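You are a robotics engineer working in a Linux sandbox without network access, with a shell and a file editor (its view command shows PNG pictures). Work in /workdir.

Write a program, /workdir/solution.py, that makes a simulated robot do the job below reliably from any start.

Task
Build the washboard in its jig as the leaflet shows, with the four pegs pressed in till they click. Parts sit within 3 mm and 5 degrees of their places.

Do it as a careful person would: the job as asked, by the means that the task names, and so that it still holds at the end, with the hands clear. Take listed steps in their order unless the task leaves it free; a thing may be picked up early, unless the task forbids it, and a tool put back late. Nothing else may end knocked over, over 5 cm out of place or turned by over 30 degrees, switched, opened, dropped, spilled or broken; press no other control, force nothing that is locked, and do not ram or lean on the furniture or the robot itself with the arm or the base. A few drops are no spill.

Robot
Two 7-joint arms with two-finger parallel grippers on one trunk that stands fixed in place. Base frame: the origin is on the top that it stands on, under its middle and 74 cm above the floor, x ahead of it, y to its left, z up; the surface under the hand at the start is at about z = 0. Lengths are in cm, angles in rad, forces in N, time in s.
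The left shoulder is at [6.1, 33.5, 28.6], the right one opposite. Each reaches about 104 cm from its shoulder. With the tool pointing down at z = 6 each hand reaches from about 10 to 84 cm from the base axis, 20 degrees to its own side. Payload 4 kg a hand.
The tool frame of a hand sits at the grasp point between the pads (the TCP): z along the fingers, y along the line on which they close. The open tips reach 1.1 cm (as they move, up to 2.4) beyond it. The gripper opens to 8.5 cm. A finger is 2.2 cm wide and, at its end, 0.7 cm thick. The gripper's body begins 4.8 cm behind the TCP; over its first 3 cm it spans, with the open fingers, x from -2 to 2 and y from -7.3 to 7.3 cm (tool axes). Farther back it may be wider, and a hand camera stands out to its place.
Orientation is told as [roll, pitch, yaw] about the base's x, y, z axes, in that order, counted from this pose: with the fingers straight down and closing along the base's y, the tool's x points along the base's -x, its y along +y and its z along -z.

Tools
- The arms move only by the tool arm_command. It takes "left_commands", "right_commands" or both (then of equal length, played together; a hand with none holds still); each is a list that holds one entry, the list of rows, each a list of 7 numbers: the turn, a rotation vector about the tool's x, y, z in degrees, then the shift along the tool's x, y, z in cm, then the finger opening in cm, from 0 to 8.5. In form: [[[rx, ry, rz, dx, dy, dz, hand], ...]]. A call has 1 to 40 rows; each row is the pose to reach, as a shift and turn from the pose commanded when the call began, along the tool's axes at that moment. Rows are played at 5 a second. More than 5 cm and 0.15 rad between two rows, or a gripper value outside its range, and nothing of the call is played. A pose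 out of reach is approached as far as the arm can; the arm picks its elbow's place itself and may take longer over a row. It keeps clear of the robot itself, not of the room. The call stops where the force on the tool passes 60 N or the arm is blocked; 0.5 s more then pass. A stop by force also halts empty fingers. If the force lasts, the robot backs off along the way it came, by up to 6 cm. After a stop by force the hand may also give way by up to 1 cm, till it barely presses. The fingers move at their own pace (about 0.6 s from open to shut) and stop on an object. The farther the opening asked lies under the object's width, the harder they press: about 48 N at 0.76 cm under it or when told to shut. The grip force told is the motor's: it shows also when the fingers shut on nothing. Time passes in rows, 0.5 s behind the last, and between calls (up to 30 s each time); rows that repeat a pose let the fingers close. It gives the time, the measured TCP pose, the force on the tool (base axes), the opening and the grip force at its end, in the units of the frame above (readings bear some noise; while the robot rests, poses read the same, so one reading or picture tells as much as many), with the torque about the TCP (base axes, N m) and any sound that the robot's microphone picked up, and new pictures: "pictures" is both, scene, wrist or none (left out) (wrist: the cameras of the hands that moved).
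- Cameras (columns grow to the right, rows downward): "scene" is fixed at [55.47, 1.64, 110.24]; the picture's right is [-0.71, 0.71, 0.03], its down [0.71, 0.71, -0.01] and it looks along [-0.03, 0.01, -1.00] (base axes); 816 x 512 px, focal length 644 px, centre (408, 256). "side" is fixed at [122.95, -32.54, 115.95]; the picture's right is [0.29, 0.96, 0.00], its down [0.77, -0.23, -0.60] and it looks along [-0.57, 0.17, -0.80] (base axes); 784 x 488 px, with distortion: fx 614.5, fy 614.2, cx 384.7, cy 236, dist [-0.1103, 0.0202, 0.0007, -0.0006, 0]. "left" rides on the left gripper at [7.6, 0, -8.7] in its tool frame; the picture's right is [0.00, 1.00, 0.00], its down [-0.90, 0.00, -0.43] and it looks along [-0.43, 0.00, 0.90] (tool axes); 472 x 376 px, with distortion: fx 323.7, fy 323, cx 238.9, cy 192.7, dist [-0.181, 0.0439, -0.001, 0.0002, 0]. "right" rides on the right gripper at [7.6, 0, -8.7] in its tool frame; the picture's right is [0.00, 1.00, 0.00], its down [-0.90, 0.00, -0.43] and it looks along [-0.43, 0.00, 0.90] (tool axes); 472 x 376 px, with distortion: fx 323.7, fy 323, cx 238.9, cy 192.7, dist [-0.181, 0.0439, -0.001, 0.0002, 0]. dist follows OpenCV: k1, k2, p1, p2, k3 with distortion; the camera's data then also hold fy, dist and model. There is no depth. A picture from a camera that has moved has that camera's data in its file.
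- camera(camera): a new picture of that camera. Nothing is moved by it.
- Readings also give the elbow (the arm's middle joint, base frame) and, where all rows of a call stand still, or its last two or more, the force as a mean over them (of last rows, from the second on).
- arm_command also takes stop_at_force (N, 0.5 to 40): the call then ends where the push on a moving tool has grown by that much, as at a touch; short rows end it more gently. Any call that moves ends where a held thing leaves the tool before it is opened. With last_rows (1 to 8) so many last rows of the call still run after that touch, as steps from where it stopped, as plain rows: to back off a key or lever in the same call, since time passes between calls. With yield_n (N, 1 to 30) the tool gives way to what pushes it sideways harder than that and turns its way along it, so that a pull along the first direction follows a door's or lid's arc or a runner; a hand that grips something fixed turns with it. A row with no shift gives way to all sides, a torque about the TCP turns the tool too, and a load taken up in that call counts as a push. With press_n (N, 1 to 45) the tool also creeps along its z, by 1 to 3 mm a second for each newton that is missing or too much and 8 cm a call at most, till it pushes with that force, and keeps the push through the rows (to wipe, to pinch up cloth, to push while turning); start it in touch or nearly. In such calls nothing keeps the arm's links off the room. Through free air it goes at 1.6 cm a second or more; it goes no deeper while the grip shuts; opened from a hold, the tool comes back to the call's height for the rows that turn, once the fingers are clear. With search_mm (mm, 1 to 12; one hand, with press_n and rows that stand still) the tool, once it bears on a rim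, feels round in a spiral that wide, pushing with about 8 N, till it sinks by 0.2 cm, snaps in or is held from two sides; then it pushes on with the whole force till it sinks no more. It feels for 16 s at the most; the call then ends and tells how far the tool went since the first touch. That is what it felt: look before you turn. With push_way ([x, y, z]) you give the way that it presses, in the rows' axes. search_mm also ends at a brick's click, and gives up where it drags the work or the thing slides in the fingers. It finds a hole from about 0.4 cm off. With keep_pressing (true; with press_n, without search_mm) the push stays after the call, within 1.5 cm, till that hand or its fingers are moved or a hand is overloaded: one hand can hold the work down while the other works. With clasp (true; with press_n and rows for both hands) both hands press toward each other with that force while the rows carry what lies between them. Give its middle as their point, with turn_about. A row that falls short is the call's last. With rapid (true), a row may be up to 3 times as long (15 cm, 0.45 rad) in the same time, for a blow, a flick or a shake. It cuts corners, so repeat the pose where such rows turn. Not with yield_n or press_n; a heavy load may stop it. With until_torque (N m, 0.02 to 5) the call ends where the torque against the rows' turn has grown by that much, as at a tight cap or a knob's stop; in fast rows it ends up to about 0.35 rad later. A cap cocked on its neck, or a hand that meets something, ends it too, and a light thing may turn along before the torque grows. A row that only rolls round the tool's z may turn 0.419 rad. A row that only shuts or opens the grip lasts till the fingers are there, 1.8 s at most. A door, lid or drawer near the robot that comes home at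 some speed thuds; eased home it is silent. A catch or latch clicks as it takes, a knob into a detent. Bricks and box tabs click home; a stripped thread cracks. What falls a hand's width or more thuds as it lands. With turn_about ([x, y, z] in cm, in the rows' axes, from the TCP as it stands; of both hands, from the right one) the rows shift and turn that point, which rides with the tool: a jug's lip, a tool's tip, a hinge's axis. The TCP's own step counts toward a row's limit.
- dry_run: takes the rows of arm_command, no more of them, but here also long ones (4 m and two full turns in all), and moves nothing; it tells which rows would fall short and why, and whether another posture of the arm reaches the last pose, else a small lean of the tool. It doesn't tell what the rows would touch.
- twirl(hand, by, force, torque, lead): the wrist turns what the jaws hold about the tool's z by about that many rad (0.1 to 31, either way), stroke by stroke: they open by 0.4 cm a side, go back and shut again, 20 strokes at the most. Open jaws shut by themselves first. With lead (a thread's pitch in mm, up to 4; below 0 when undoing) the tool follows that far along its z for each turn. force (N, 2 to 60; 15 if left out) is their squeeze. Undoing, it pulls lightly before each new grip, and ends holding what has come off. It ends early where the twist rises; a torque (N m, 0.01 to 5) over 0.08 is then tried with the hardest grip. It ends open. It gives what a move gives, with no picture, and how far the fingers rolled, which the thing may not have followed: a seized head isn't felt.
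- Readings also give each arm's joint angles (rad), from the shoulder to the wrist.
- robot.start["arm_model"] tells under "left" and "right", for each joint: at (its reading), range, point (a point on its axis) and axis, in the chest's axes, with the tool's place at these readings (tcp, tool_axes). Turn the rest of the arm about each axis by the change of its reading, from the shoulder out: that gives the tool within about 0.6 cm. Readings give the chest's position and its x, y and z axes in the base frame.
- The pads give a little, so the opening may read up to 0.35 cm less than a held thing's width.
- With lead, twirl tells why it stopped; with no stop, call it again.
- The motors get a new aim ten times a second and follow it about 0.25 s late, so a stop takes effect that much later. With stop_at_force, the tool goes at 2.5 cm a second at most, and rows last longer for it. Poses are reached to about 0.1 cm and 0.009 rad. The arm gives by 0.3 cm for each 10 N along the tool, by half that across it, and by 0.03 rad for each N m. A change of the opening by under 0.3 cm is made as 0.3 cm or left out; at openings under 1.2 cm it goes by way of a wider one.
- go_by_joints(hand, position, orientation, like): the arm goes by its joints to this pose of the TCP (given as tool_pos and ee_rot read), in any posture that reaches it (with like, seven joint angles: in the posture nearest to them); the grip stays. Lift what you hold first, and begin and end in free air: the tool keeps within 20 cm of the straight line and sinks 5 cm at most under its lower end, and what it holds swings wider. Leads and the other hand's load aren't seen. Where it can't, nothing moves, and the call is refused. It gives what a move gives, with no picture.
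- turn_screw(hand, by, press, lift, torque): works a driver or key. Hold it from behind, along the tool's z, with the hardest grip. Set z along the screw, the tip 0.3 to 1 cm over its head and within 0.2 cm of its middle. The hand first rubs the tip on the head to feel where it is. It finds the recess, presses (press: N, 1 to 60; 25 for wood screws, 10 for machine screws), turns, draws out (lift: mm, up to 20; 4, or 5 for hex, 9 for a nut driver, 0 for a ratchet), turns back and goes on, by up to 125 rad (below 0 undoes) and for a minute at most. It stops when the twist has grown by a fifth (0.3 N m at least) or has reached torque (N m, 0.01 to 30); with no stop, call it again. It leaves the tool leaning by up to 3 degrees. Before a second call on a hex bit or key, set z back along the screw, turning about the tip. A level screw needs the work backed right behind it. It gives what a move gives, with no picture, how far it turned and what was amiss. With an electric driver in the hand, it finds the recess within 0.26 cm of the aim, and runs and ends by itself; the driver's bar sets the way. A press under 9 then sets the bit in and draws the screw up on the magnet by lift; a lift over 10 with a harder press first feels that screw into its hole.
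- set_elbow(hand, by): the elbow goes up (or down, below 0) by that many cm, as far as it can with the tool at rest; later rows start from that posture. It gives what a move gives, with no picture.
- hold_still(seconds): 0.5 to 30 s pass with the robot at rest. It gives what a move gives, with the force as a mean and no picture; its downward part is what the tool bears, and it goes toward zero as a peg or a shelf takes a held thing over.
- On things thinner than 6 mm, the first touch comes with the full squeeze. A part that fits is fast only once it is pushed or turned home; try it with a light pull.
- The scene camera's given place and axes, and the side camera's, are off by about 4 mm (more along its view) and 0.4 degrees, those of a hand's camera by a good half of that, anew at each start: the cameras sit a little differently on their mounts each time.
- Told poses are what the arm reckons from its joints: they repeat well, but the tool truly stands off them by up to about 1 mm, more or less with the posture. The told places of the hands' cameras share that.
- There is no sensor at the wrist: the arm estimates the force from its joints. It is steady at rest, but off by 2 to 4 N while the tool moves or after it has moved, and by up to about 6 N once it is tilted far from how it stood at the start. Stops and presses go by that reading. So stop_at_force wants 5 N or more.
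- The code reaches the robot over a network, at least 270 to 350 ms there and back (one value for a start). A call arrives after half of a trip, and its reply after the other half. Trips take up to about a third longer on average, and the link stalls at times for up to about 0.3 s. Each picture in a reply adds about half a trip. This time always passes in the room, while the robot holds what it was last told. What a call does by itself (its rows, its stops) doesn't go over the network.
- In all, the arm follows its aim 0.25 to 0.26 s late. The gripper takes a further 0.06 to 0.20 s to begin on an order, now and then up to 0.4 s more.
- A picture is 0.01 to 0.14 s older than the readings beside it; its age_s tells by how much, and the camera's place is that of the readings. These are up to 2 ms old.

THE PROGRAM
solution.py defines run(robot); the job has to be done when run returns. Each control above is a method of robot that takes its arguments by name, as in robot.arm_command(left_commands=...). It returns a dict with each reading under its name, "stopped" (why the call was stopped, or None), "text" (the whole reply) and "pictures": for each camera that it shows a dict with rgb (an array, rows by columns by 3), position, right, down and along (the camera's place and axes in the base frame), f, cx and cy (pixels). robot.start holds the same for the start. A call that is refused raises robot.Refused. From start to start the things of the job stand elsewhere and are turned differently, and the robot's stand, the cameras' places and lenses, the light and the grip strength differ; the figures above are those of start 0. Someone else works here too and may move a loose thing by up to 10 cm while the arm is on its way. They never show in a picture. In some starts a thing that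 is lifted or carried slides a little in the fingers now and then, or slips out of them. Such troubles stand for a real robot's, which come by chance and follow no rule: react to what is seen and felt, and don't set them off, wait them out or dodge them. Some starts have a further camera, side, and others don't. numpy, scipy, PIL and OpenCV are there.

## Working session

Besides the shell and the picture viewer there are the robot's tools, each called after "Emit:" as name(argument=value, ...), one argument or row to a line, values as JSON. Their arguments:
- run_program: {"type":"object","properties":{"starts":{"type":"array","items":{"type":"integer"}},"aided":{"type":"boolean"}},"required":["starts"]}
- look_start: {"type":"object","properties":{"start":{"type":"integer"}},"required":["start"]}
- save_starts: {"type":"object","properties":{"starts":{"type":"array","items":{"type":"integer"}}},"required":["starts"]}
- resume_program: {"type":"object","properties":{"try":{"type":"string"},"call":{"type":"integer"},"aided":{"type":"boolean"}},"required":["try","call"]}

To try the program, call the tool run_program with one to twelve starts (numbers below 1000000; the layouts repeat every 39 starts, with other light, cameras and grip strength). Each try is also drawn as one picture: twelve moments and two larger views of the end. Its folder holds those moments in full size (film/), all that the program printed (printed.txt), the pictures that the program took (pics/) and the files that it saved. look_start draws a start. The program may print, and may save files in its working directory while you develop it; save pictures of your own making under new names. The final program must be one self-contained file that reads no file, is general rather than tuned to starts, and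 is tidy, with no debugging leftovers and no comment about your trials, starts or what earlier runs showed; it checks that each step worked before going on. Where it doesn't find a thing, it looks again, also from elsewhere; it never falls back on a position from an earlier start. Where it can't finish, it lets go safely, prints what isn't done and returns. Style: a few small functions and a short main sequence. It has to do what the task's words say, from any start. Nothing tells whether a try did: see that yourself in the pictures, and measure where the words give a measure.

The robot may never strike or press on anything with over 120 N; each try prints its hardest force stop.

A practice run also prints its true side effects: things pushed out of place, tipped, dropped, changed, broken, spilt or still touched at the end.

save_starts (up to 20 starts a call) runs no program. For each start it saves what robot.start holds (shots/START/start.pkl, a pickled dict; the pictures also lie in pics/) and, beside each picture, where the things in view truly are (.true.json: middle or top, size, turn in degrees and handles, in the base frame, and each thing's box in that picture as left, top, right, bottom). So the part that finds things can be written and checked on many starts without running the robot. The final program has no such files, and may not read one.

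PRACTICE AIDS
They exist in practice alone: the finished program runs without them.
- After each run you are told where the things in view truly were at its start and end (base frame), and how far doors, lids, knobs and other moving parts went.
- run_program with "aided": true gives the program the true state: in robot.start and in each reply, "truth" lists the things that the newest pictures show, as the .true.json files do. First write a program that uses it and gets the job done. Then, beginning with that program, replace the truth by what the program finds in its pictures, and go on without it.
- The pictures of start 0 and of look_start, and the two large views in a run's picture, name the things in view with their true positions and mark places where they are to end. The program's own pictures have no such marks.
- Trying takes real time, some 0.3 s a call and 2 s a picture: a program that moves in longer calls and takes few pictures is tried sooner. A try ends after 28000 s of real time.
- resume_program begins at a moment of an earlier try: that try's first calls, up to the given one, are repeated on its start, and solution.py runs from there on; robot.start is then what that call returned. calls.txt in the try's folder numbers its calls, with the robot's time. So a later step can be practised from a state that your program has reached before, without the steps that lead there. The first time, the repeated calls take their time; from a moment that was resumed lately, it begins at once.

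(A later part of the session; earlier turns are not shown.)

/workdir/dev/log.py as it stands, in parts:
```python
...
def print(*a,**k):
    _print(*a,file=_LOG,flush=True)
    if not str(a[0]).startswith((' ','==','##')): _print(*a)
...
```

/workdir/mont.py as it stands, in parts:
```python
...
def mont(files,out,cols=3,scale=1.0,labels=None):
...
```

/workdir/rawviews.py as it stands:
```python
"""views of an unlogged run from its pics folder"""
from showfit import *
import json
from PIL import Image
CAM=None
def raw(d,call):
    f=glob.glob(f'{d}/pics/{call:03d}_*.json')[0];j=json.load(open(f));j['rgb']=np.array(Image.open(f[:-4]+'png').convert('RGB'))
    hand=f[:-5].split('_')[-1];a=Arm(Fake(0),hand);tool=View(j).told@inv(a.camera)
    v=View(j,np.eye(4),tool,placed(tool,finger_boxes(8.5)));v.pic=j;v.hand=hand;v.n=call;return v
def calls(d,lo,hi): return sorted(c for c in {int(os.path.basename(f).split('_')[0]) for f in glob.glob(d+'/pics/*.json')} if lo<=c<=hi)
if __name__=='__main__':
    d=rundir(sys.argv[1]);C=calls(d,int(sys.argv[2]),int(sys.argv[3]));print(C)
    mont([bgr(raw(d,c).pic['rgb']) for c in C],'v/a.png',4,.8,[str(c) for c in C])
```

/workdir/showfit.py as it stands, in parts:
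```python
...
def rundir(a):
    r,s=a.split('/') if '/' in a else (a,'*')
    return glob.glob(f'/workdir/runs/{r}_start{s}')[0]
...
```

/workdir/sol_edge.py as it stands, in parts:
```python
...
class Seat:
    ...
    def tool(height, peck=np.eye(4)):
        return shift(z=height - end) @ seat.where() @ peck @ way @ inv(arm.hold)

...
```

View /workdir/v/a.png

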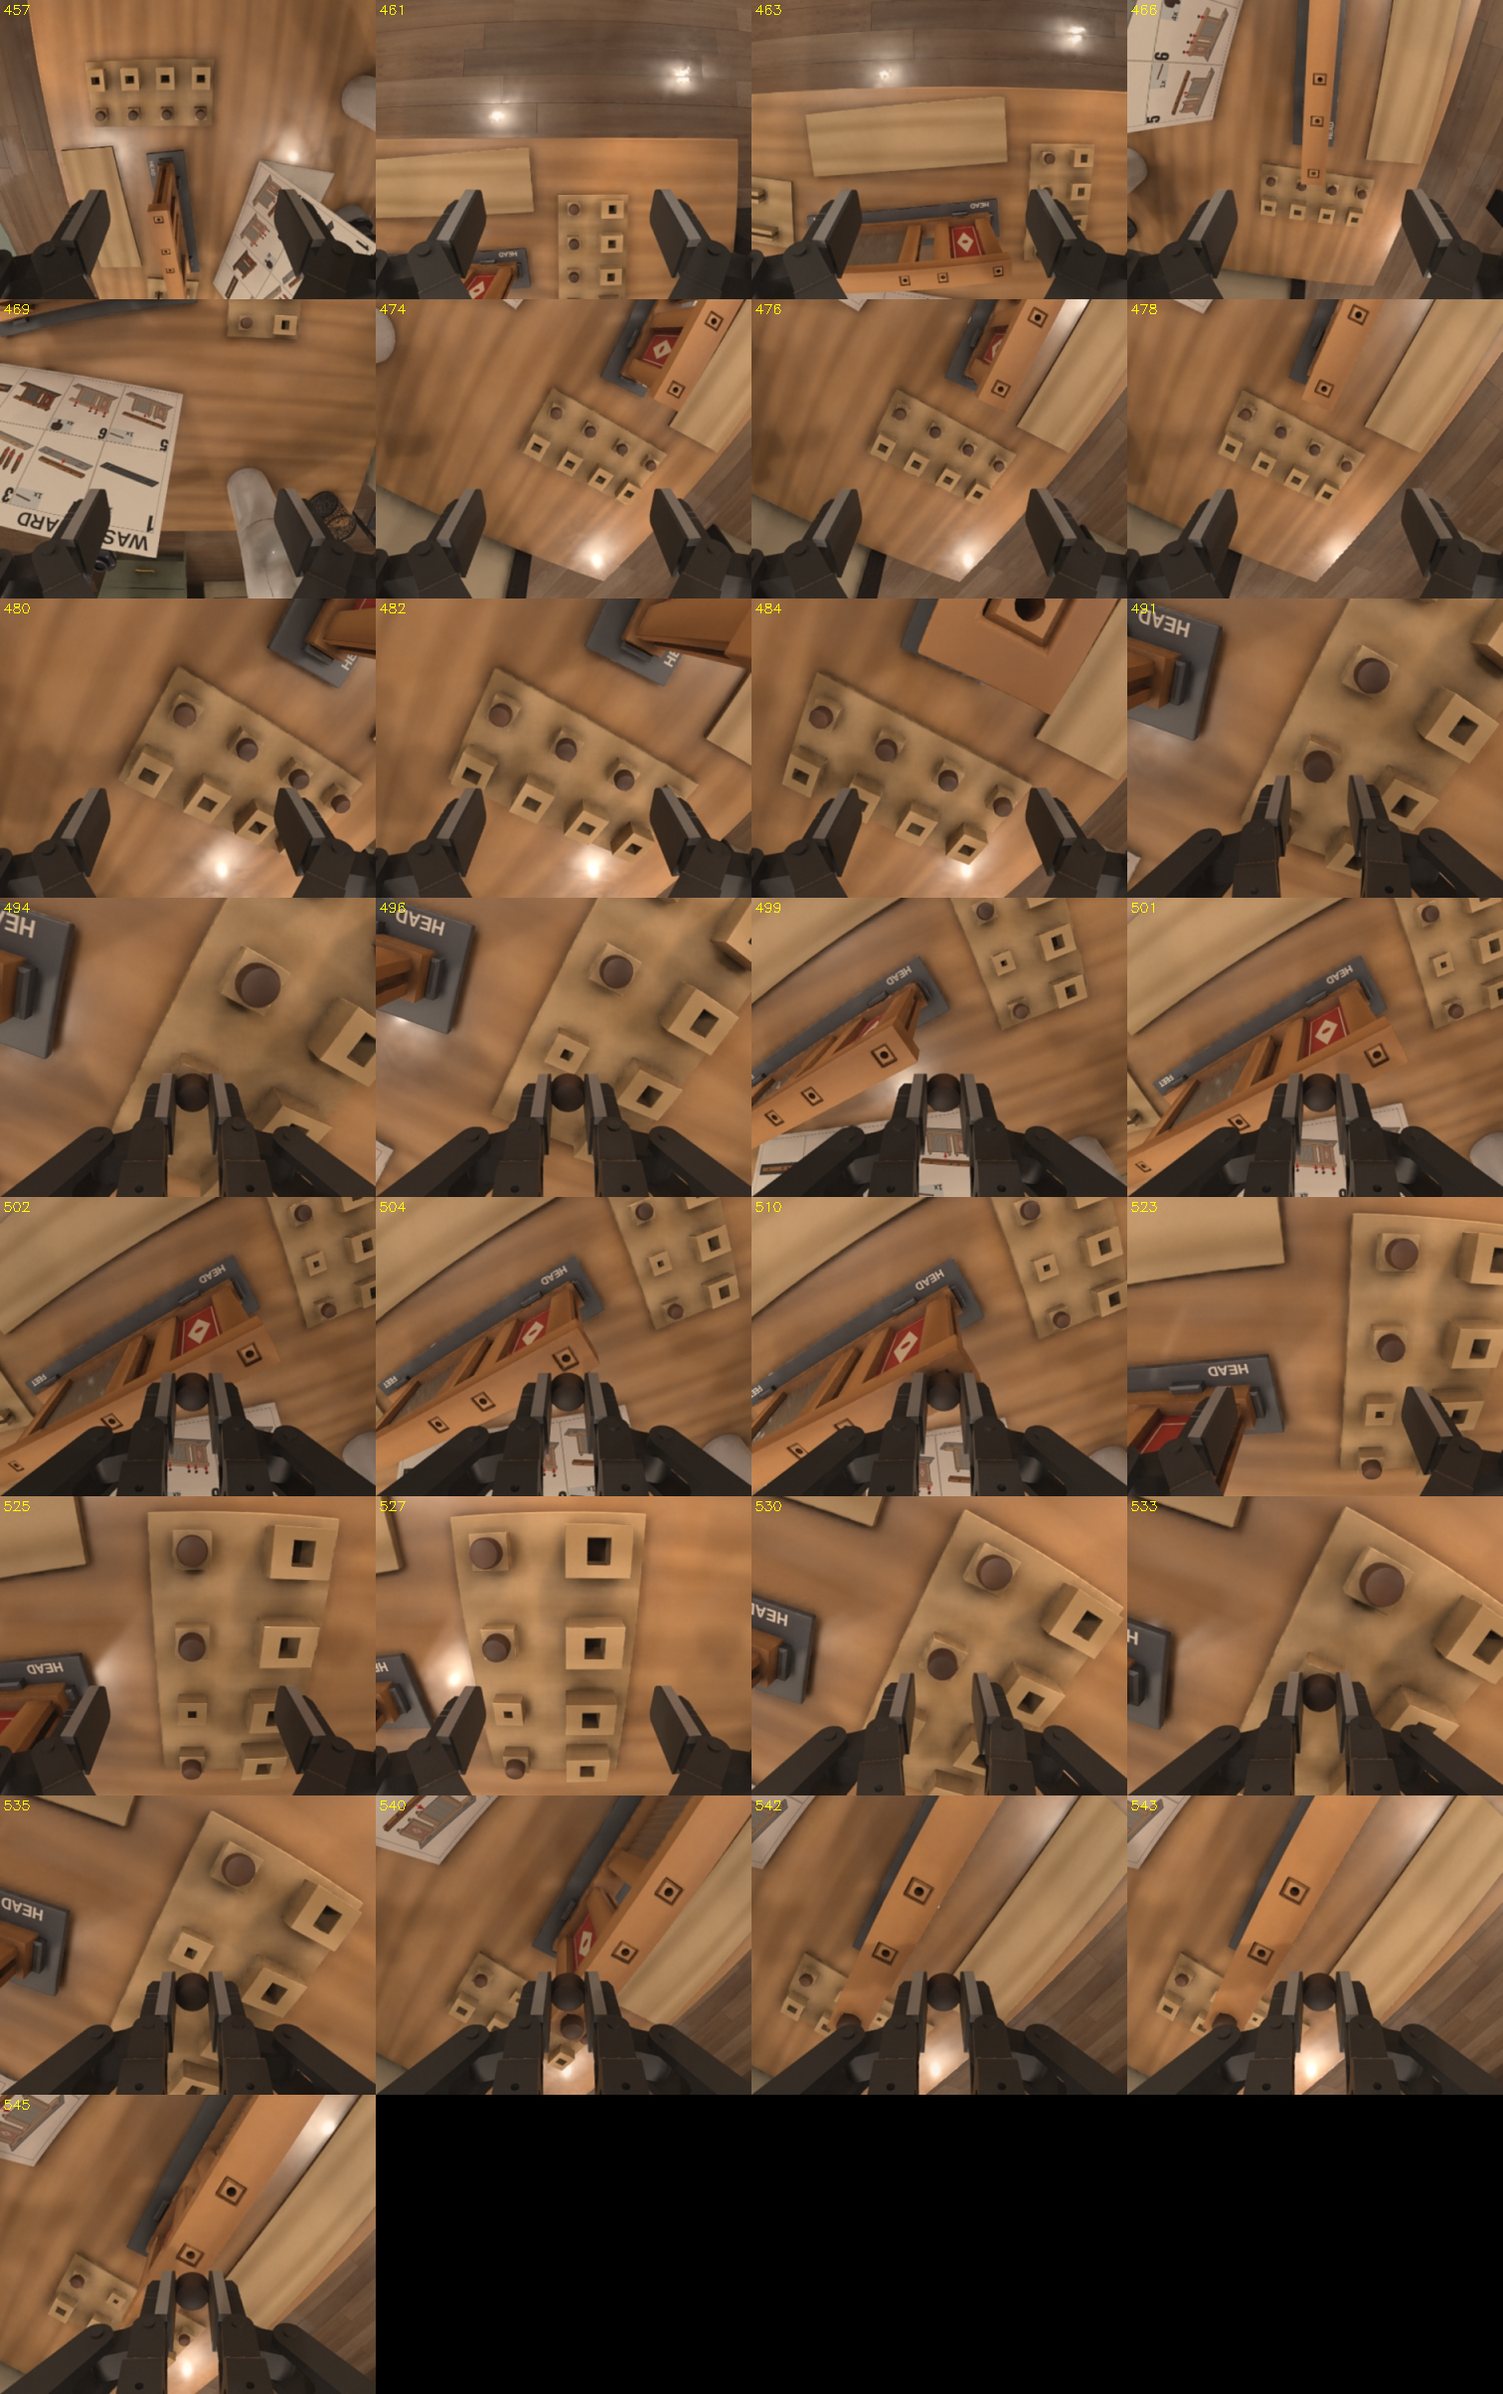

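```bash
cd /workdir && cat > rv.py <<'E'
"""rv.py RUN/START cols scale n n n..: chosen pictures of an unlogged run"""
from rawviews import *
d=rundir(sys.argv[1]);C=[int(x) for x in sys.argv[4:]]
mont([bgr(raw(d,c).pic['rgb']) for c in C],'v/a.png',int(sys.argv[2]),float(sys.argv[3]),[str(c) for c in C])
for c in C:
    v=raw(d,c);print(c,v.hand,np.round(v.tool[:3,3],2),np.round(v.tool[:3,2],3))
E
OMP_NUM_THREADS=1 python rv.py 040/201 3 1.0 510 545 551 583 590 600; cp v/a.png v/b.png; ls runs/040_start201/film
```

```text
510 right [ 47.33 -17.31  21.03] [-0. -0. -1.]
545 right [46.26 -9.85 23.99] [-0.  0. -1.]
551 right [46.33 -9.73 21.12] [ 0. -0. -1.]
583 left [46.07  7.95 37.96] [-0. -0. -1.]
590 right [ 42.14 -36.14  39.92] [-0.  0. -1.]
600 right [46.01 -7.98 37.98] [ 0.  0. -1.]
00_0s.png
01_91s.png
02_248s.png
03_480s.png
04_912s.png
05_1299s.png
06_2007s.png
07_2810s.png
08_3489s.png
09_4097s.png
10_5046s.png
11_5601s.png
```

View /workdir/v/b.png

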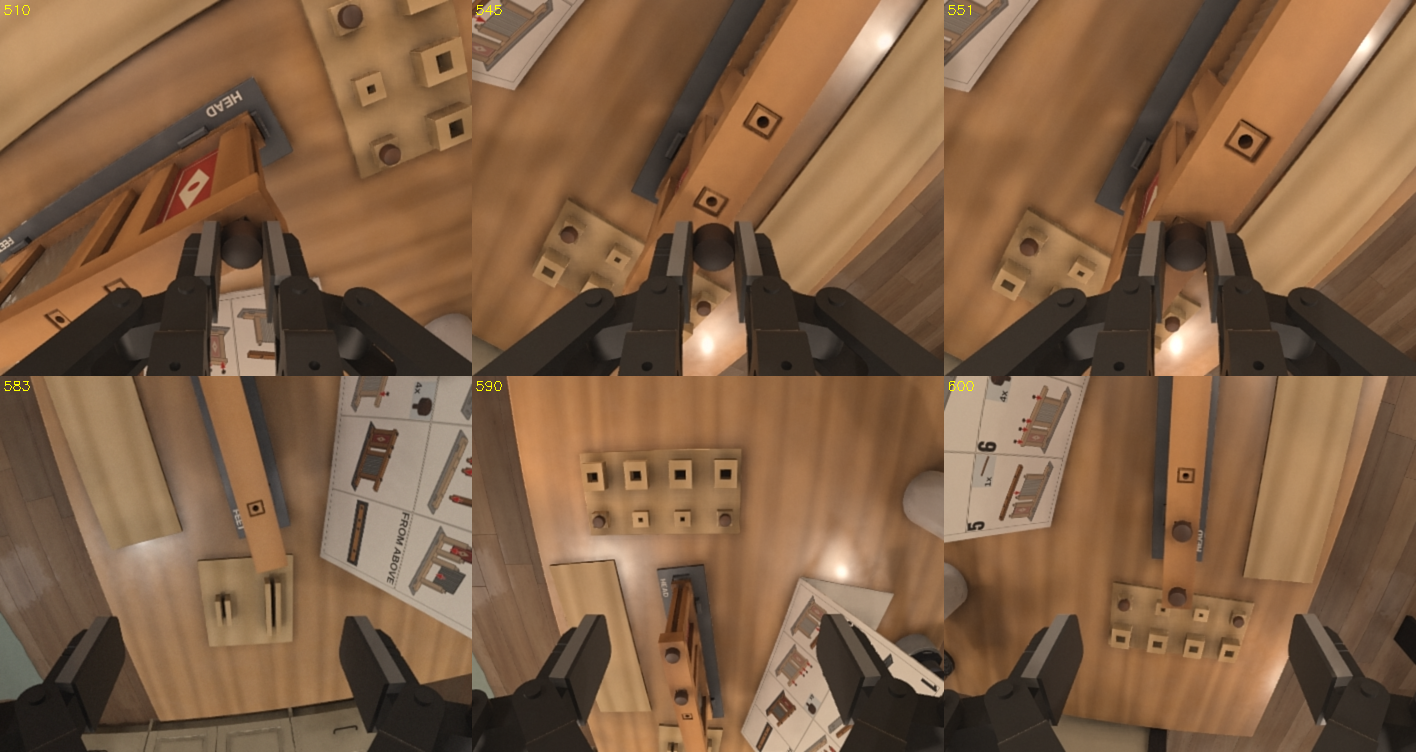

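```bash
cd /workdir && ls runs/040_start201/pics | grep json | sed 's/.json//' | awk -F_ '$1>616 && $1<700' | tr '\n' ' '; cat > rs.py <<'E'
"""rs.py RUN/START lo hi: tool positions of the pictures"""
from rawviews import *
d=rundir(sys.argv[1])
print(' '.join('%d%s(%.1f,%.1f,%.1f)'%(c,v.hand[0],*v.tool[:3,3]) for c in calls(d,int(sys.argv[2]),int(sys.argv[3])) for v in [raw(d,c)]))
E
OMP_NUM_THREADS=1 python rs.py 040/201 600 720
```

```text
621_right 623_right 625_right 627_right 629_right 631_right 639_left 642_left 644_left 647_left 649_left 651_left 653_left 655_left 658_left 669_left 672_left 674_left 678_left 681_left 685_right 689_right 691_right 696_right 699_right 600r(46.0,-8.0,38.0) 603r(30.1,-20.0,40.1) 606r(51.3,-22.4,32.8) 608r(46.3,-22.4,32.8) 610r(41.3,-22.4,32.8) 612r(64.3,-29.4,9.6) 614r(59.4,-29.4,9.6) 616r(54.4,-29.4,9.6) 621r(42.1,-24.7,14.1) 623r(42.1,-29.7,14.0) 625r(42.0,-34.7,14.1) 627r(46.3,-5.3,25.7) 629r(46.2,-10.3,25.7) 631r(46.3,-15.3,25.6) 639l(46.4,-10.0,23.5) 642l(46.4,-10.0,20.5) 644l(46.4,-9.9,24.5) 647l(43.2,-7.4,23.9) 649l(49.5,-12.4,24.0) 651l(42.0,-7.5,24.5) 653l(46.2,-10.0,24.4) 655l(50.5,-12.5,24.5) 658l(46.4,-9.9,23.9) 669l(42.0,36.1,40.0) 672l(66.1,28.0,35.9) 674l(62.0,10.0,35.9) 678l(46.1,8.0,37.9) 681l(30.2,20.1,40.0) 685r(42.1,-36.1,40.0) 689r(66.1,-28.0,36.0) 691r(62.2,-10.1,36.0) 696r(46.1,-8.0,38.0) 699r(30.2,-20.0,40.0) 703r(42.4,2.9,40.0) 705r(42.3,-2.2,39.9) 707r(42.4,-7.1,40.0) 709r(54.3,-12.1,31.6) 711r(54.3,-17.2,31.5) 713r(54.3,-22.1,31.5) 720r(37.6,-10.7,31.6)
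```

```bash
cd /workdir && python - <<'E'
from PIL import Image
ims=[Image.open(f'runs/040_start{s}/film.png').crop((0,0,1280,600)) for s in (200,204,205)]
o=Image.new('RGB',(1280,1800))
for k,i in enumerate(ims): o.paste(i,(0,600*k))
o.save('v/c.png')
E
```

```text
(no output)
```

View /workdir/v/c.png

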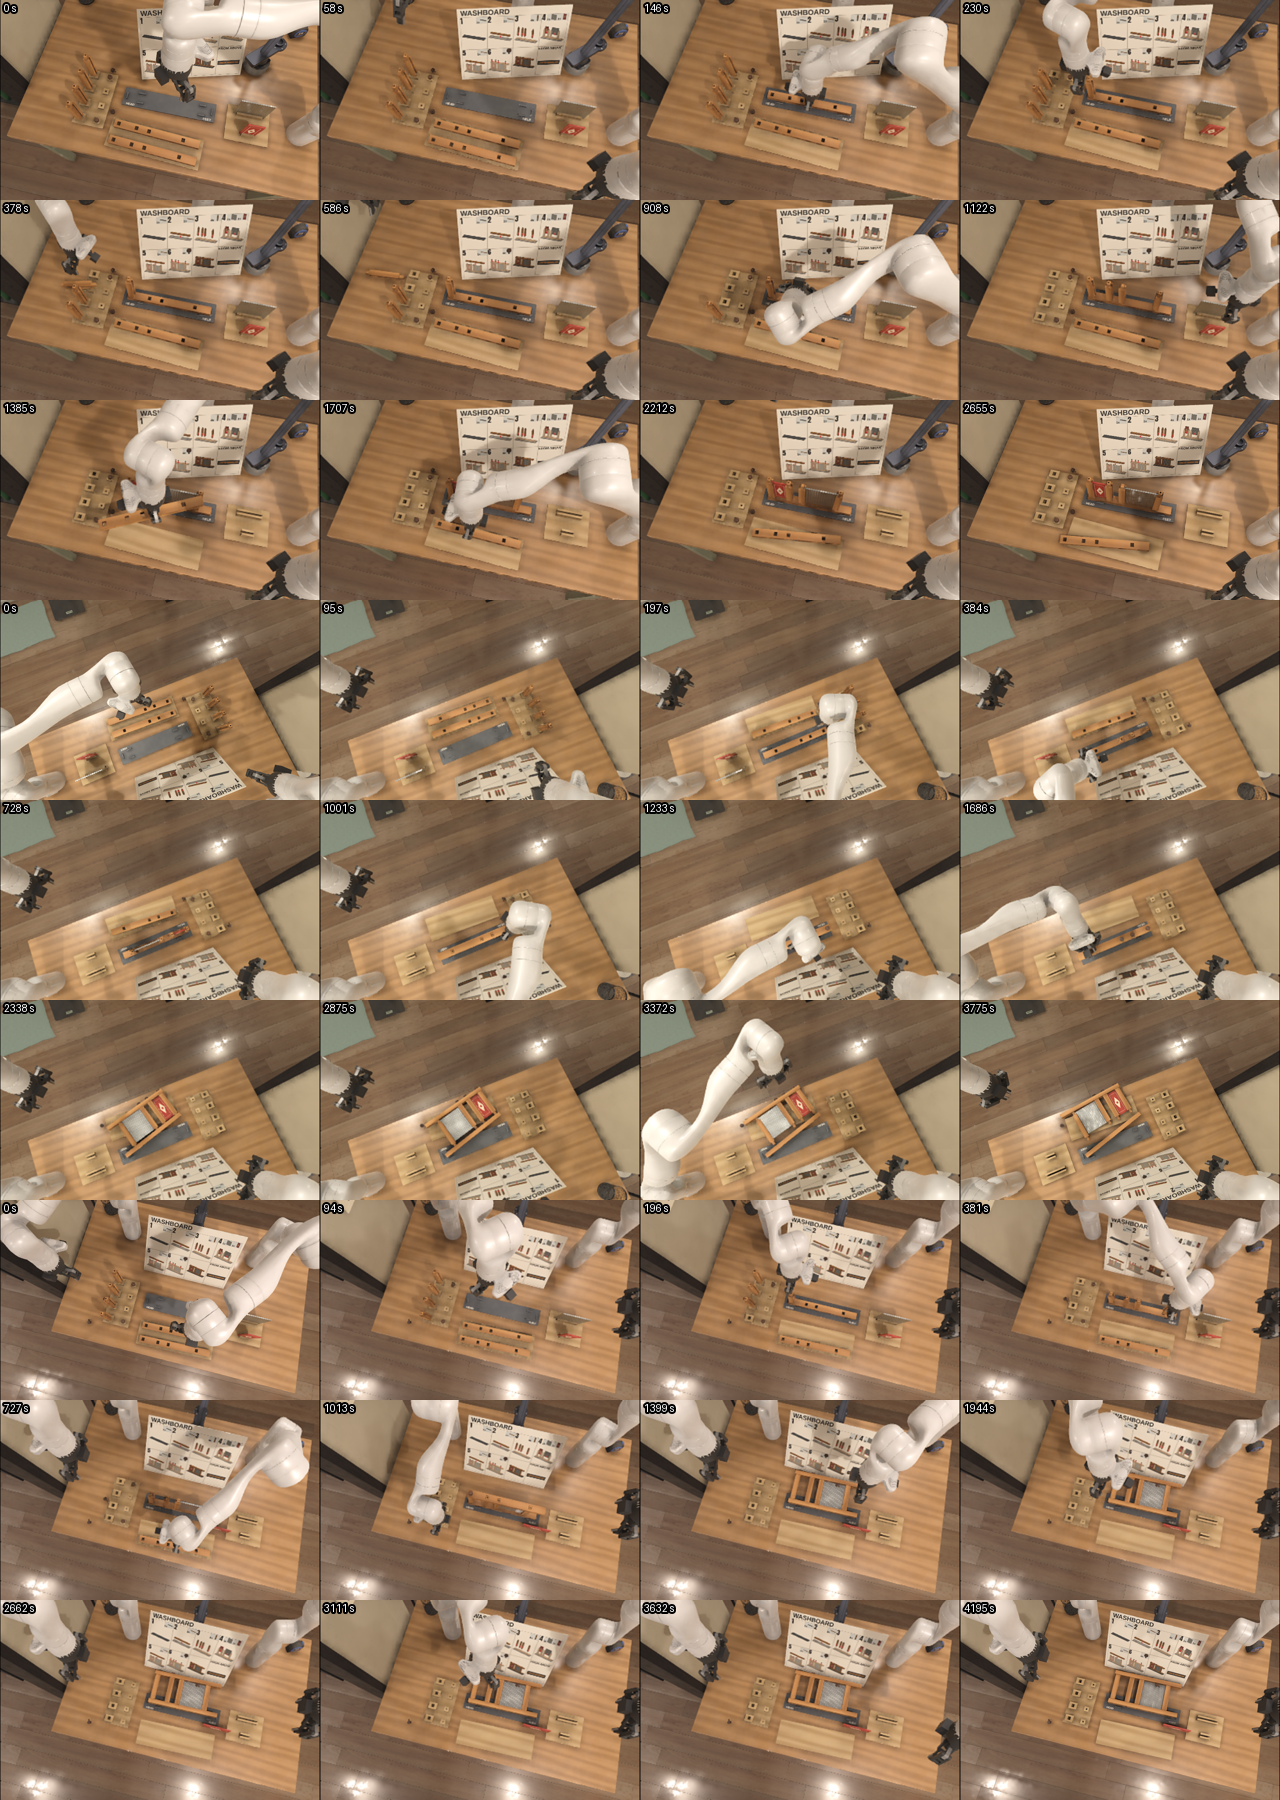

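```bash
cd /workdir && OMP_NUM_THREADS=1 python rv.py 040/201 3 1.0 629 639 642 644 647 658; cp v/a.png v/b.png; OMP_NUM_THREADS=1 python rs.py 040/200 130 860
```

```text
629 right [ 46.24 -10.34  25.67] [ 0.  0. -1.]
639 left [ 46.44 -10.04  23.52] [-0. -0. -1.]
642 left [46.42 -9.97 20.49] [-0. -0. -1.]
644 left [46.37 -9.92 24.47] [-0. -0. -1.]
647 left [43.2  -7.41 23.87] [ 0. -0. -1.]
658 left [46.42 -9.93 23.87] [-0. -0. -1.]
134r(52.3,-15.7,16.2) 137r(52.4,-15.7,14.9) 141r(49.5,-18.6,23.8) 143r(55.2,-12.9,23.7) 153r(68.1,-25.4,23.5) 155r(62.6,-31.1,23.5) 158r(65.4,-28.2,21.4) 162r(65.4,-28.2,14.5) 164r(65.4,-28.2,18.5) 173l(41.9,36.0,40.0) 176l(66.0,28.0,36.0) 179l(62.0,10.0,36.0) 183l(46.0,8.0,38.0) 186l(30.0,20.1,40.0) 191r(42.0,-36.1,40.0) 194r(66.0,-27.9,36.1) 196r(62.0,-10.0,36.1) 200r(45.9,-7.9,38.1) 203r(30.1,-20.0,40.0) 208r(47.9,-20.7,32.9) 210r(50.4,-16.3,32.9) 212r(52.9,-12.0,32.9) 215r(63.1,-31.9,15.4) 217r(67.4,-29.3,15.4) 219r(71.8,-26.8,15.3) 230r(71.8,-44.2,10.2) 232r(69.3,-39.9,10.1) 234r(66.8,-35.5,10.2) 242r(55.2,-23.5,15.5) 244r(59.5,-20.9,15.4) 246r(63.8,-18.5,15.5) 264r(74.7,-37.8,15.1) 266r(70.3,-40.3,15.1) 268r(66.0,-42.9,15.2) 273l(42.0,36.1,40.0) 277l(66.0,28.0,36.0) 279l(62.0,10.0,36.0) 284l(46.0,7.9,38.0) 287l(30.0,20.1,39.9) 291r(42.0,-36.0,40.0) 295r(66.0,-28.0,36.0) 297r(62.0,-10.0,36.0) 300r(45.9,-8.0,38.0) 303r(30.0,-20.0,40.0) 306r(68.5,-38.1,34.9) 308r(68.6,-43.1,34.9) 310r(68.5,-48.0,34.9) 315r(65.9,-40.4,13.3) 317r(70.2,-37.9,13.3) 319r(74.5,-35.3,13.3) 321r(72.2,-45.9,7.4) 323r(76.6,-43.4,7.4) 325r(80.9,-40.9,7.4) 327r(57.3,-35.8,10.7) 329r(59.8,-31.4,10.6) 331r(62.3,-27.1,10.7) 349r(75.8,-36.2,13.1) 351r(71.3,-38.7,13.1) 353r(67.0,-41.2,13.1) 360r(54.7,-34.8,14.7) 362r(57.2,-30.5,14.7) 364r(59.8,-26.2,14.7) 366r(71.7,-44.0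,10.7) 368r(76.0,-41.5,10.7) 370r(80.3,-39.0,10.7) 374r(67.1,-26.4,23.5) 376r(72.6,-20.6,23.5) 379r(69.8,-23.6,21.5) 382r(69.8,-23.6,14.5) 384r(69.8,-23.6,18.5) 386r(50.1,-7.7,21.5) 388r(44.3,-13.3,21.5) 389r(44.3,-13.3,21.5) 391r(47.2,-10.6,19.0) 395r(47.3,-10.6,15.9) 398r(47.3,-10.6,14.7) 402r(44.4,-13.5,23.5) 404r(50.0,-7.8,23.5) 412r(75.6,-36.2,13.1) 414r(71.2,-38.6,13.0) 416r(66.9,-41.1,13.1) 424r(60.9,-36.2,7.4) 426r(65.2,-33.7,7.4) 428r(69.6,-31.2,7.4) 430r(69.5,-40.1,14.7) 432r(73.8,-37.6,14.7) 434r(78.1,-35.1,14.7) 444l(68.5,-37.3,9.8) 447l(68.4,-37.4,2.9) 449l(68.4,-37.3,6.9) 452l(41.7,-0.7,19.6) 454l(46.0,-3.2,19.6) 456l(50.4,-5.7,19.6) 457l(50.3,-5.7,19.6) 460l(44.8,-6.1,19.9) 465l(44.9,-6.1,17.4) 469l(45.0,-6.1,17.4) 478l(39.2,-12.3,19.6) 480l(39.2,-7.3,19.6) 482l(39.3,-2.3,19.6) 483l(39.3,-2.3,19.6) 489l(44.9,-6.0,20.1) 497l(45.0,-6.0,16.9) 499l(45.0,-6.0,15.7) 503l(42.1,-3.2,24.4) 505l(47.8,-8.9,24.4) 508l(42.4,-2.2,27.2) 510l(44.8,-6.6,27.2) 512l(47.2,-10.9,27.2) 520l(42.0,36.1,39.9) 524l(66.1,28.1,36.0) 526l(62.1,10.0,35.9) 529l(46.0,7.9,37.9) 532l(30.0,20.0,39.9) 536r(42.0,-36.1,40.1) 539r(66.0,-28.0,36.1) 541r(62.1,-10.0,36.1) 545r(46.0,-7.9,38.0) 549r(30.1,-20.0,40.0) 552r(40.7,-2.1,34.9) 554r(40.6,-7.1,34.9) 556r(40.6,-12.1,34.9) 558r(47.3,-3.3,27.3) 560r(44.9,-7.7,27.3) 563r(42.3,-11.9,27.3) 565r(71.2,-21.5,23.5) 567r(75.9,-16.1,23.5) 570r(74.1,-18.7,21.4) 573r(74.0,-18.7,14.4) 575r(74.0,-18.7,18.5) 577r(36.7,5.6,21.4) 579r(31.0,-0.0,21.4) 580r(31.0,-0.0,21.4) 582r(33.8,2.8,18.9) 588r(33.8,2.9,15.9) 590r(33.8,2.9,14.5) 594r(36.6,5.7,23.4) 596r(30.9,0.1,23.4) 599r(20.8,19.3,21.7) 601r(26.5,24.9,21.7) 604r(23.6,22.2,19.8) 607r(23.6,22.2,12.7) 609r(23.7,22.1,16.7) 611r(47.3,-5.1,32.8) 613r(41.7,-10.8,32.7) 615r(46.8,-15.8,32.7) 617r(52.4,-10.1,32.7) 618r(52.4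,-10.1,32.7) 620r(49.7,-13.0,32.6) 629r(49.8,-13.0,27.1) 633r(49.8,-13.0,15.4) 637r(52.6,-10.2,24.1) 639r(46.9,-15.8,24.1) 641r(14.9,13.4,21.8) 643r(20.6,19.0,21.8) 646r(17.6,16.3,19.8) 649r(17.6,16.3,12.8) 651r(17.6,16.3,16.7) 653r(28.5,2.5,32.8) 655r(34.3,8.2,32.8) 657r(43.9,-1.6,32.8) 659r(38.2,-7.1,32.9) 660r(38.2,-7.1,32.9) 662r(38.9,-2.2,32.4) 677r(38.9,-2.2,26.7) 680r(38.9,-2.2,15.0) 684r(41.7,0.6,23.7) 686r(36.1,-5.0,23.8) 688r(49.8,0.2,12.5) 690r(55.7,5.5,12.5) 693r(52.8,3.0,10.4) 696r(52.7,3.0,3.4) 698r(52.8,2.9,7.4) 700r(43.8,-1.4,23.6) 702r(38.1,-7.0,23.6) 704r(41.6,-10.6,23.6) 706r(47.3,-4.9,23.6) 709r(34.2,8.2,23.7) 711r(28.6,2.6,23.6) 713r(46.7,-15.6,23.6) 715r(52.4,-10.0,23.6) 717r(48.8,-6.8,24.6) 719r(43.7,-6.8,24.6) 721r(38.7,-6.7,24.6) 730r(44.8,-15.0,24.6) 732r(47.3,-10.7,24.6) 734r(49.8,-6.3,24.5) 736r(31.7,-1.9,24.6) 738r(34.3,2.4,24.6) 740r(36.8,6.7,24.6) 742r(50.0,-20.1,24.5) 744r(52.4,-15.8,24.6) 746r(54.9,-11.4,24.6) 753r(52.7,3.1,7.0) 762l(41.9,36.1,40.0) 765l(66.0,28.0,36.1) 767l(62.0,10.0,36.0) 771l(45.9,7.9,38.0) 774l(30.0,20.0,39.9) 778r(41.9,-36.1,40.0) 783r(66.1,-28.0,36.1) 785r(62.1,-10.0,36.0) 789r(46.0,-8.0,38.0) 792r(30.0,-20.0,39.9) 797l(47.7,5.4,13.9) 799l(52.7,5.4,13.9) 801l(57.7,5.4,13.9) 810r(52.7,3.0,10.5) 813r(52.6,3.2,3.4) 815r(52.6,3.1,7.5) 817r(49.2,-6.9,23.6) 819r(43.7,-12.6,23.6) 821r(47.1,-16.1,23.6) 823r(52.7,-10.5,23.6) 825r(39.7,2.6,23.7) 828r(34.0,-3.0,23.6) 830r(52.2,-21.3,23.6) 832r(57.8,-15.5,23.6) 834r(38.6,-7.1,24.6) 836r(43.6,-7.2,24.6) 838r(48.6,-7.2,24.6) 840r(42.2,-10.7,24.6) 842r(47.1,-10.8,24.6) 844r(52.1,-10.7,24.6) 846r(29.1,2.4,24.6) 848r(34.1,2.4,24.5) 850r(39.1,2.4,24.6) 852r(47.3,-15.8,24.6) 854r(52.2,-15.8,24.6) 856r(57.3,-15.8,24.6) 858r(52.5,3.3,7.0)
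```

View /workdir/v/b.png

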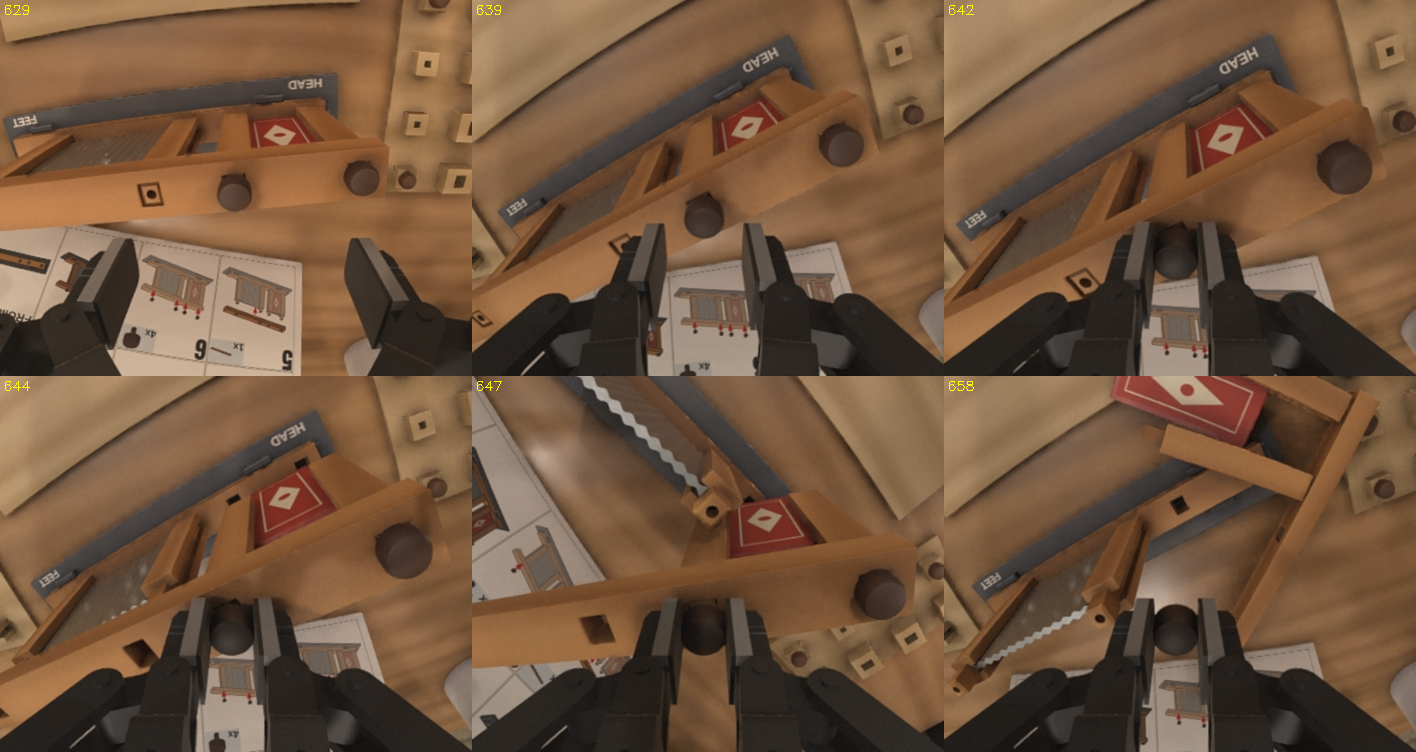

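```bash
cd /workdir && OMP_NUM_THREADS=1 python rv.py 040/200 4 0.85 424 426 428 430 432 434 449 469 499 503 510 560 700 719 732 744 >/dev/null; cp v/a.png v/b.png
```

```text
(no output)
```

View /workdir/v/b.png

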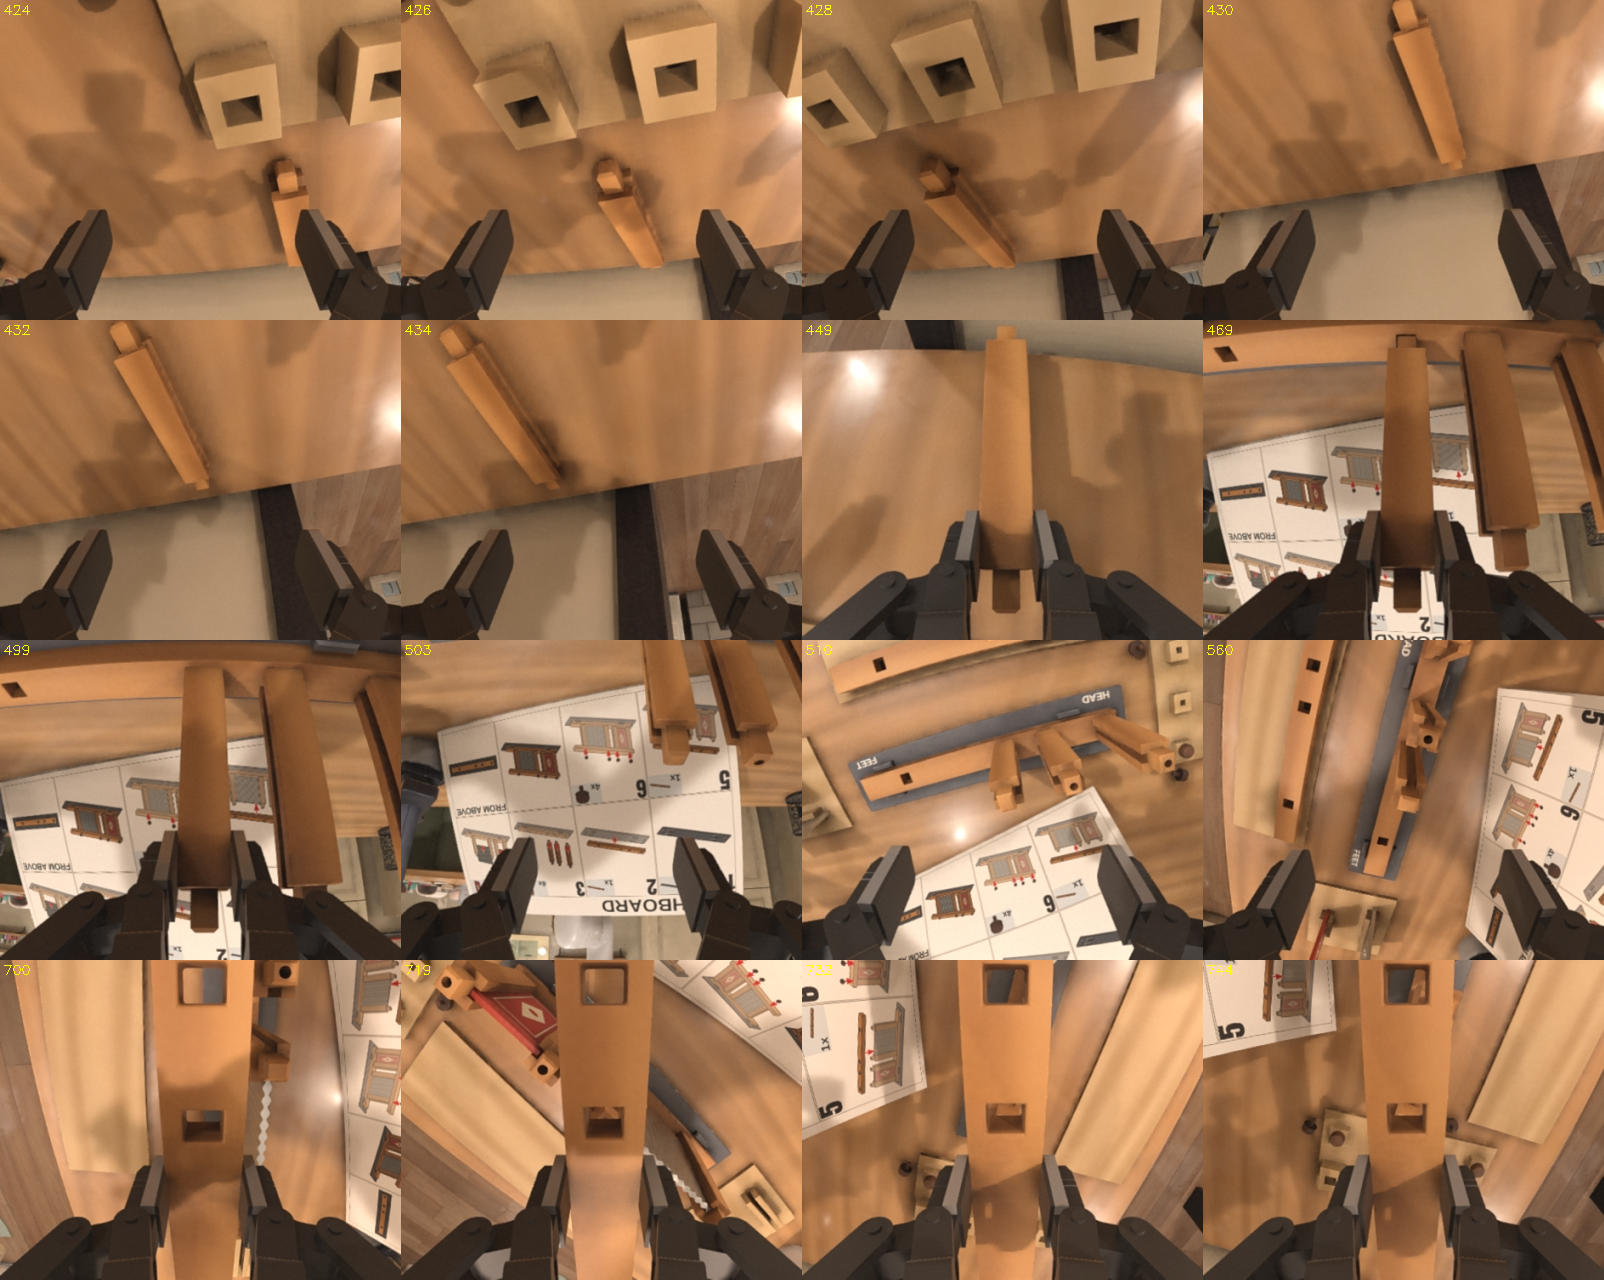

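```bash
cd /workdir && OMP_NUM_THREADS=1 python rs.py 040/205 235 420; echo;  OMP_NUM_THREADS=1 python rs.py 040/205 520 760 | tr ' ' '\n' | awk -F'[,)]' '$3<27' | tr '\n' ' '; echo; echo; OMP_NUM_THREADS=1 python rs.py 040/204 760 1120 | tr ' ' '\n' | awk -F'[,)]' '$3<29' | tr '\n' ' '
```

```text
237r(38.8,-31.2,23.5) 239r(30.8,-31.3,23.5) 242r(34.8,-31.3,21.5) 246r(34.7,-31.2,14.6) 248r(34.8,-31.3,18.6) 254r(36.8,12.4,21.6) 256r(44.8,12.5,21.5) 257r(44.8,12.5,21.5) 260r(40.9,12.4,19.0) 268r(40.7,12.4,15.9) 270r(40.8,12.4,14.7) 275r(36.8,12.4,23.5) 277r(44.7,12.4,23.5) 285l(43.4,34.1,21.7) 288l(51.3,34.1,21.7) 291l(47.4,34.0,19.7) 294l(47.4,34.0,12.7) 296l(47.4,34.1,16.7) 303l(41.9,36.0,39.9) 306l(66.1,28.0,36.0) 308l(62.1,10.0,36.0) 312l(46.0,7.9,38.0) 316l(30.1,20.0,40.0) 321r(42.0,-36.2,40.0) 325r(66.0,-28.0,36.1) 327r(62.0,-10.0,36.0) 331r(45.9,-7.9,38.0) 334r(30.1,-20.0,39.9) 338l(42.1,46.4,32.8) 340l(47.2,46.4,32.8) 342l(52.2,46.4,32.8) 348l(49.6,23.7,21.7) 350l(41.7,23.0,21.6) 357l(41.9,36.1,40.0) 361l(66.1,28.0,36.0) 363l(62.1,10.0,36.0) 368l(46.0,7.9,38.0) 371l(30.1,20.0,40.0) 375r(42.0,-36.1,40.0) 379r(66.0,-28.1,36.1) 381r(62.1,-10.1,36.1) 385r(45.9,-7.9,38.0) 388r(30.1,-20.0,40.0) 392l(41.2,35.7,32.8) 394l(46.3,35.7,32.8) 397l(51.3,35.7,32.7) 400r(46.0,-10.8,25.3) 402r(41.0,-10.8,25.3) 404r(36.0,-10.8,25.3) 411l(43.0,33.9,21.7) 413l(35.0,33.9,21.7) 416l(38.9,33.9,19.7) 419l(38.9,33.9,12.7)

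548r(34.0,-19.0,14.1) 550r(36.5,-23.4,14.1) 552r(39.0,-27.7,14.0) 564l(35.5,-23.9,7.6) 567l(35.5,-24.1,4.6) 569l(35.5,-24.0,8.6) 575l(37.0,-14.0,24.4) 577l(45.0,-14.0,24.4) 578l(45.0,-14.0,24.4) 581l(40.9,-14.0,23.9) 587l(41.0,-14.0,20.9) 605r(59.0,-24.1,9.6) 607r(54.1,-24.1,9.6) 610r(49.1,-24.1,9.5) 616r(54.1,-24.3,7.6) 619r(54.1,-24.5,4.7) 621r(54.1,-24.4,8.7) 625r(44.9,-6.1,24.6) 627r(36.8,-6.1,24.5) 628r(36.8,-6.1,24.5) 630r(40.9,-6.0,24.1) 639r(40.9,-6.0,21.1) 652r(47.0,-31.4,12.0) 654r(47.0,-36.4,12.0) 656r(47.0,-41.4,12.0) 664r(44.4,-37.4,5.9) 667r(44.6,-37.3,2.9) 669r(44.6,-37.2,6.8) 672r(45.9,-0.8,24.6) 674r(40.9,-0.9,24.6) 676r(35.8,-0.8,24.6) 677r(35.8,-0.8,24.6) 681r(39.5,1.3,23.2) 683r(39.5,1.3,25.2) 688r(39.5,1.3,20.7) 

774l(40.7,30.4,11.9) 776l(40.8,25.5,11.9) 778l(40.8,20.5,11.9) 784l(38.8,26.2,5.9) 829l(35.5,29.4,11.9) 831l(39.9,27.0,11.9) 833l(44.2,24.5,11.9) 838l(39.1,23.8,5.6) 841l(39.1,24.1,2.6) 843l(39.1,24.1,6.6) 848l(32.5,6.4,24.2) 850l(38.1,0.7,24.2) 851l(38.1,0.7,24.2) 853l(35.3,3.5,22.3) 858l(35.4,3.4,20.6) 864l(35.3,3.4,20.7) 867l(32.4,6.3,22.7) 869l(38.0,0.6,22.7) 870l(38.0,0.6,22.7) 872l(35.2,3.4,22.2) 875l(35.3,3.4,20.7) 882l(35.1,3.4,20.7) 892l(35.3,3.4,20.7) 899l(35.3,3.3,20.6) 906l(35.3,3.4,20.6) 913l(35.2,3.4,20.7) 918l(35.3,3.5,20.6) 921l(32.4,6.2,22.7) 923l(38.0,0.6,22.7) 924l(38.0,0.6,22.7) 926l(35.3,3.3,22.4) 931l(35.3,3.3,20.7) 939l(35.1,3.3,20.7) 949l(35.0,3.3,20.7) 954l(35.2,3.2,20.7) 963l(35.3,3.1,20.7) 969l(35.5,3.1,20.7) 979l(35.4,3.3,20.7) 985l(35.5,3.4,20.7) 994l(35.4,3.5,20.7) 1003l(35.3,3.5,20.6) 1011l(35.2,3.5,20.6) 1015l(38.7,25.5,5.4) 1062r(47.0,-12.0,24.0) 1064r(41.9,-12.0,24.0) 1066r(36.9,-11.9,24.0) 
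```

```bash
cd /workdir && OMP_NUM_THREADS=1 python rv.py 040/205 4 0.85 348 350 394 400 402 404 669 674 681 683 688 >/dev/null; cp v/a.png v/b.png;  OMP_NUM_THREADS=1 python rv.py 040/204 4 0.85 838 843 850 853 858 864 906 954 1011 1015 1062 1066 >/dev/null; cp v/a.png v/c.png; OMP_NUM_THREADS=1 python rs.py 040/205 688 790
```

```text
688r(39.5,1.3,20.7) 707l(41.9,36.1,40.0) 711l(66.0,28.0,36.0) 713l(62.0,10.0,36.1) 716l(46.0,7.9,38.1) 719l(30.0,20.0,40.0) 723r(41.9,-36.2,39.9) 726r(66.0,-28.0,36.1) 728r(62.1,-10.0,36.0) 733r(46.0,-8.0,38.0) 736r(30.1,-20.1,40.0) 740l(36.0,9.1,39.0) 742l(41.0,9.1,39.0) 744l(45.9,9.1,38.9) 747r(48.9,-16.9,31.5) 749r(44.5,-19.4,31.5) 751r(40.2,-21.9,31.5) 753r(49.6,-0.3,31.4) 755r(47.1,-4.6,31.5) 757r(44.6,-8.9,31.5) 761l(35.9,19.5,31.4) 763l(40.9,19.6,31.4) 765l(46.0,19.5,31.5) 767l(35.9,1.0,31.4) 770l(41.0,1.0,31.4) 772l(46.0,1.0,31.5) 774l(42.7,15.0,32.8) 776l(47.1,12.5,32.8) 778l(51.4,10.1,32.8) 780l(42.8,7.1,32.8) 782l(47.1,4.5,32.8) 784l(51.5,2.0,32.8) 787l(35.9,11.3,32.8) 789l(40.9,11.3,32.8)
```

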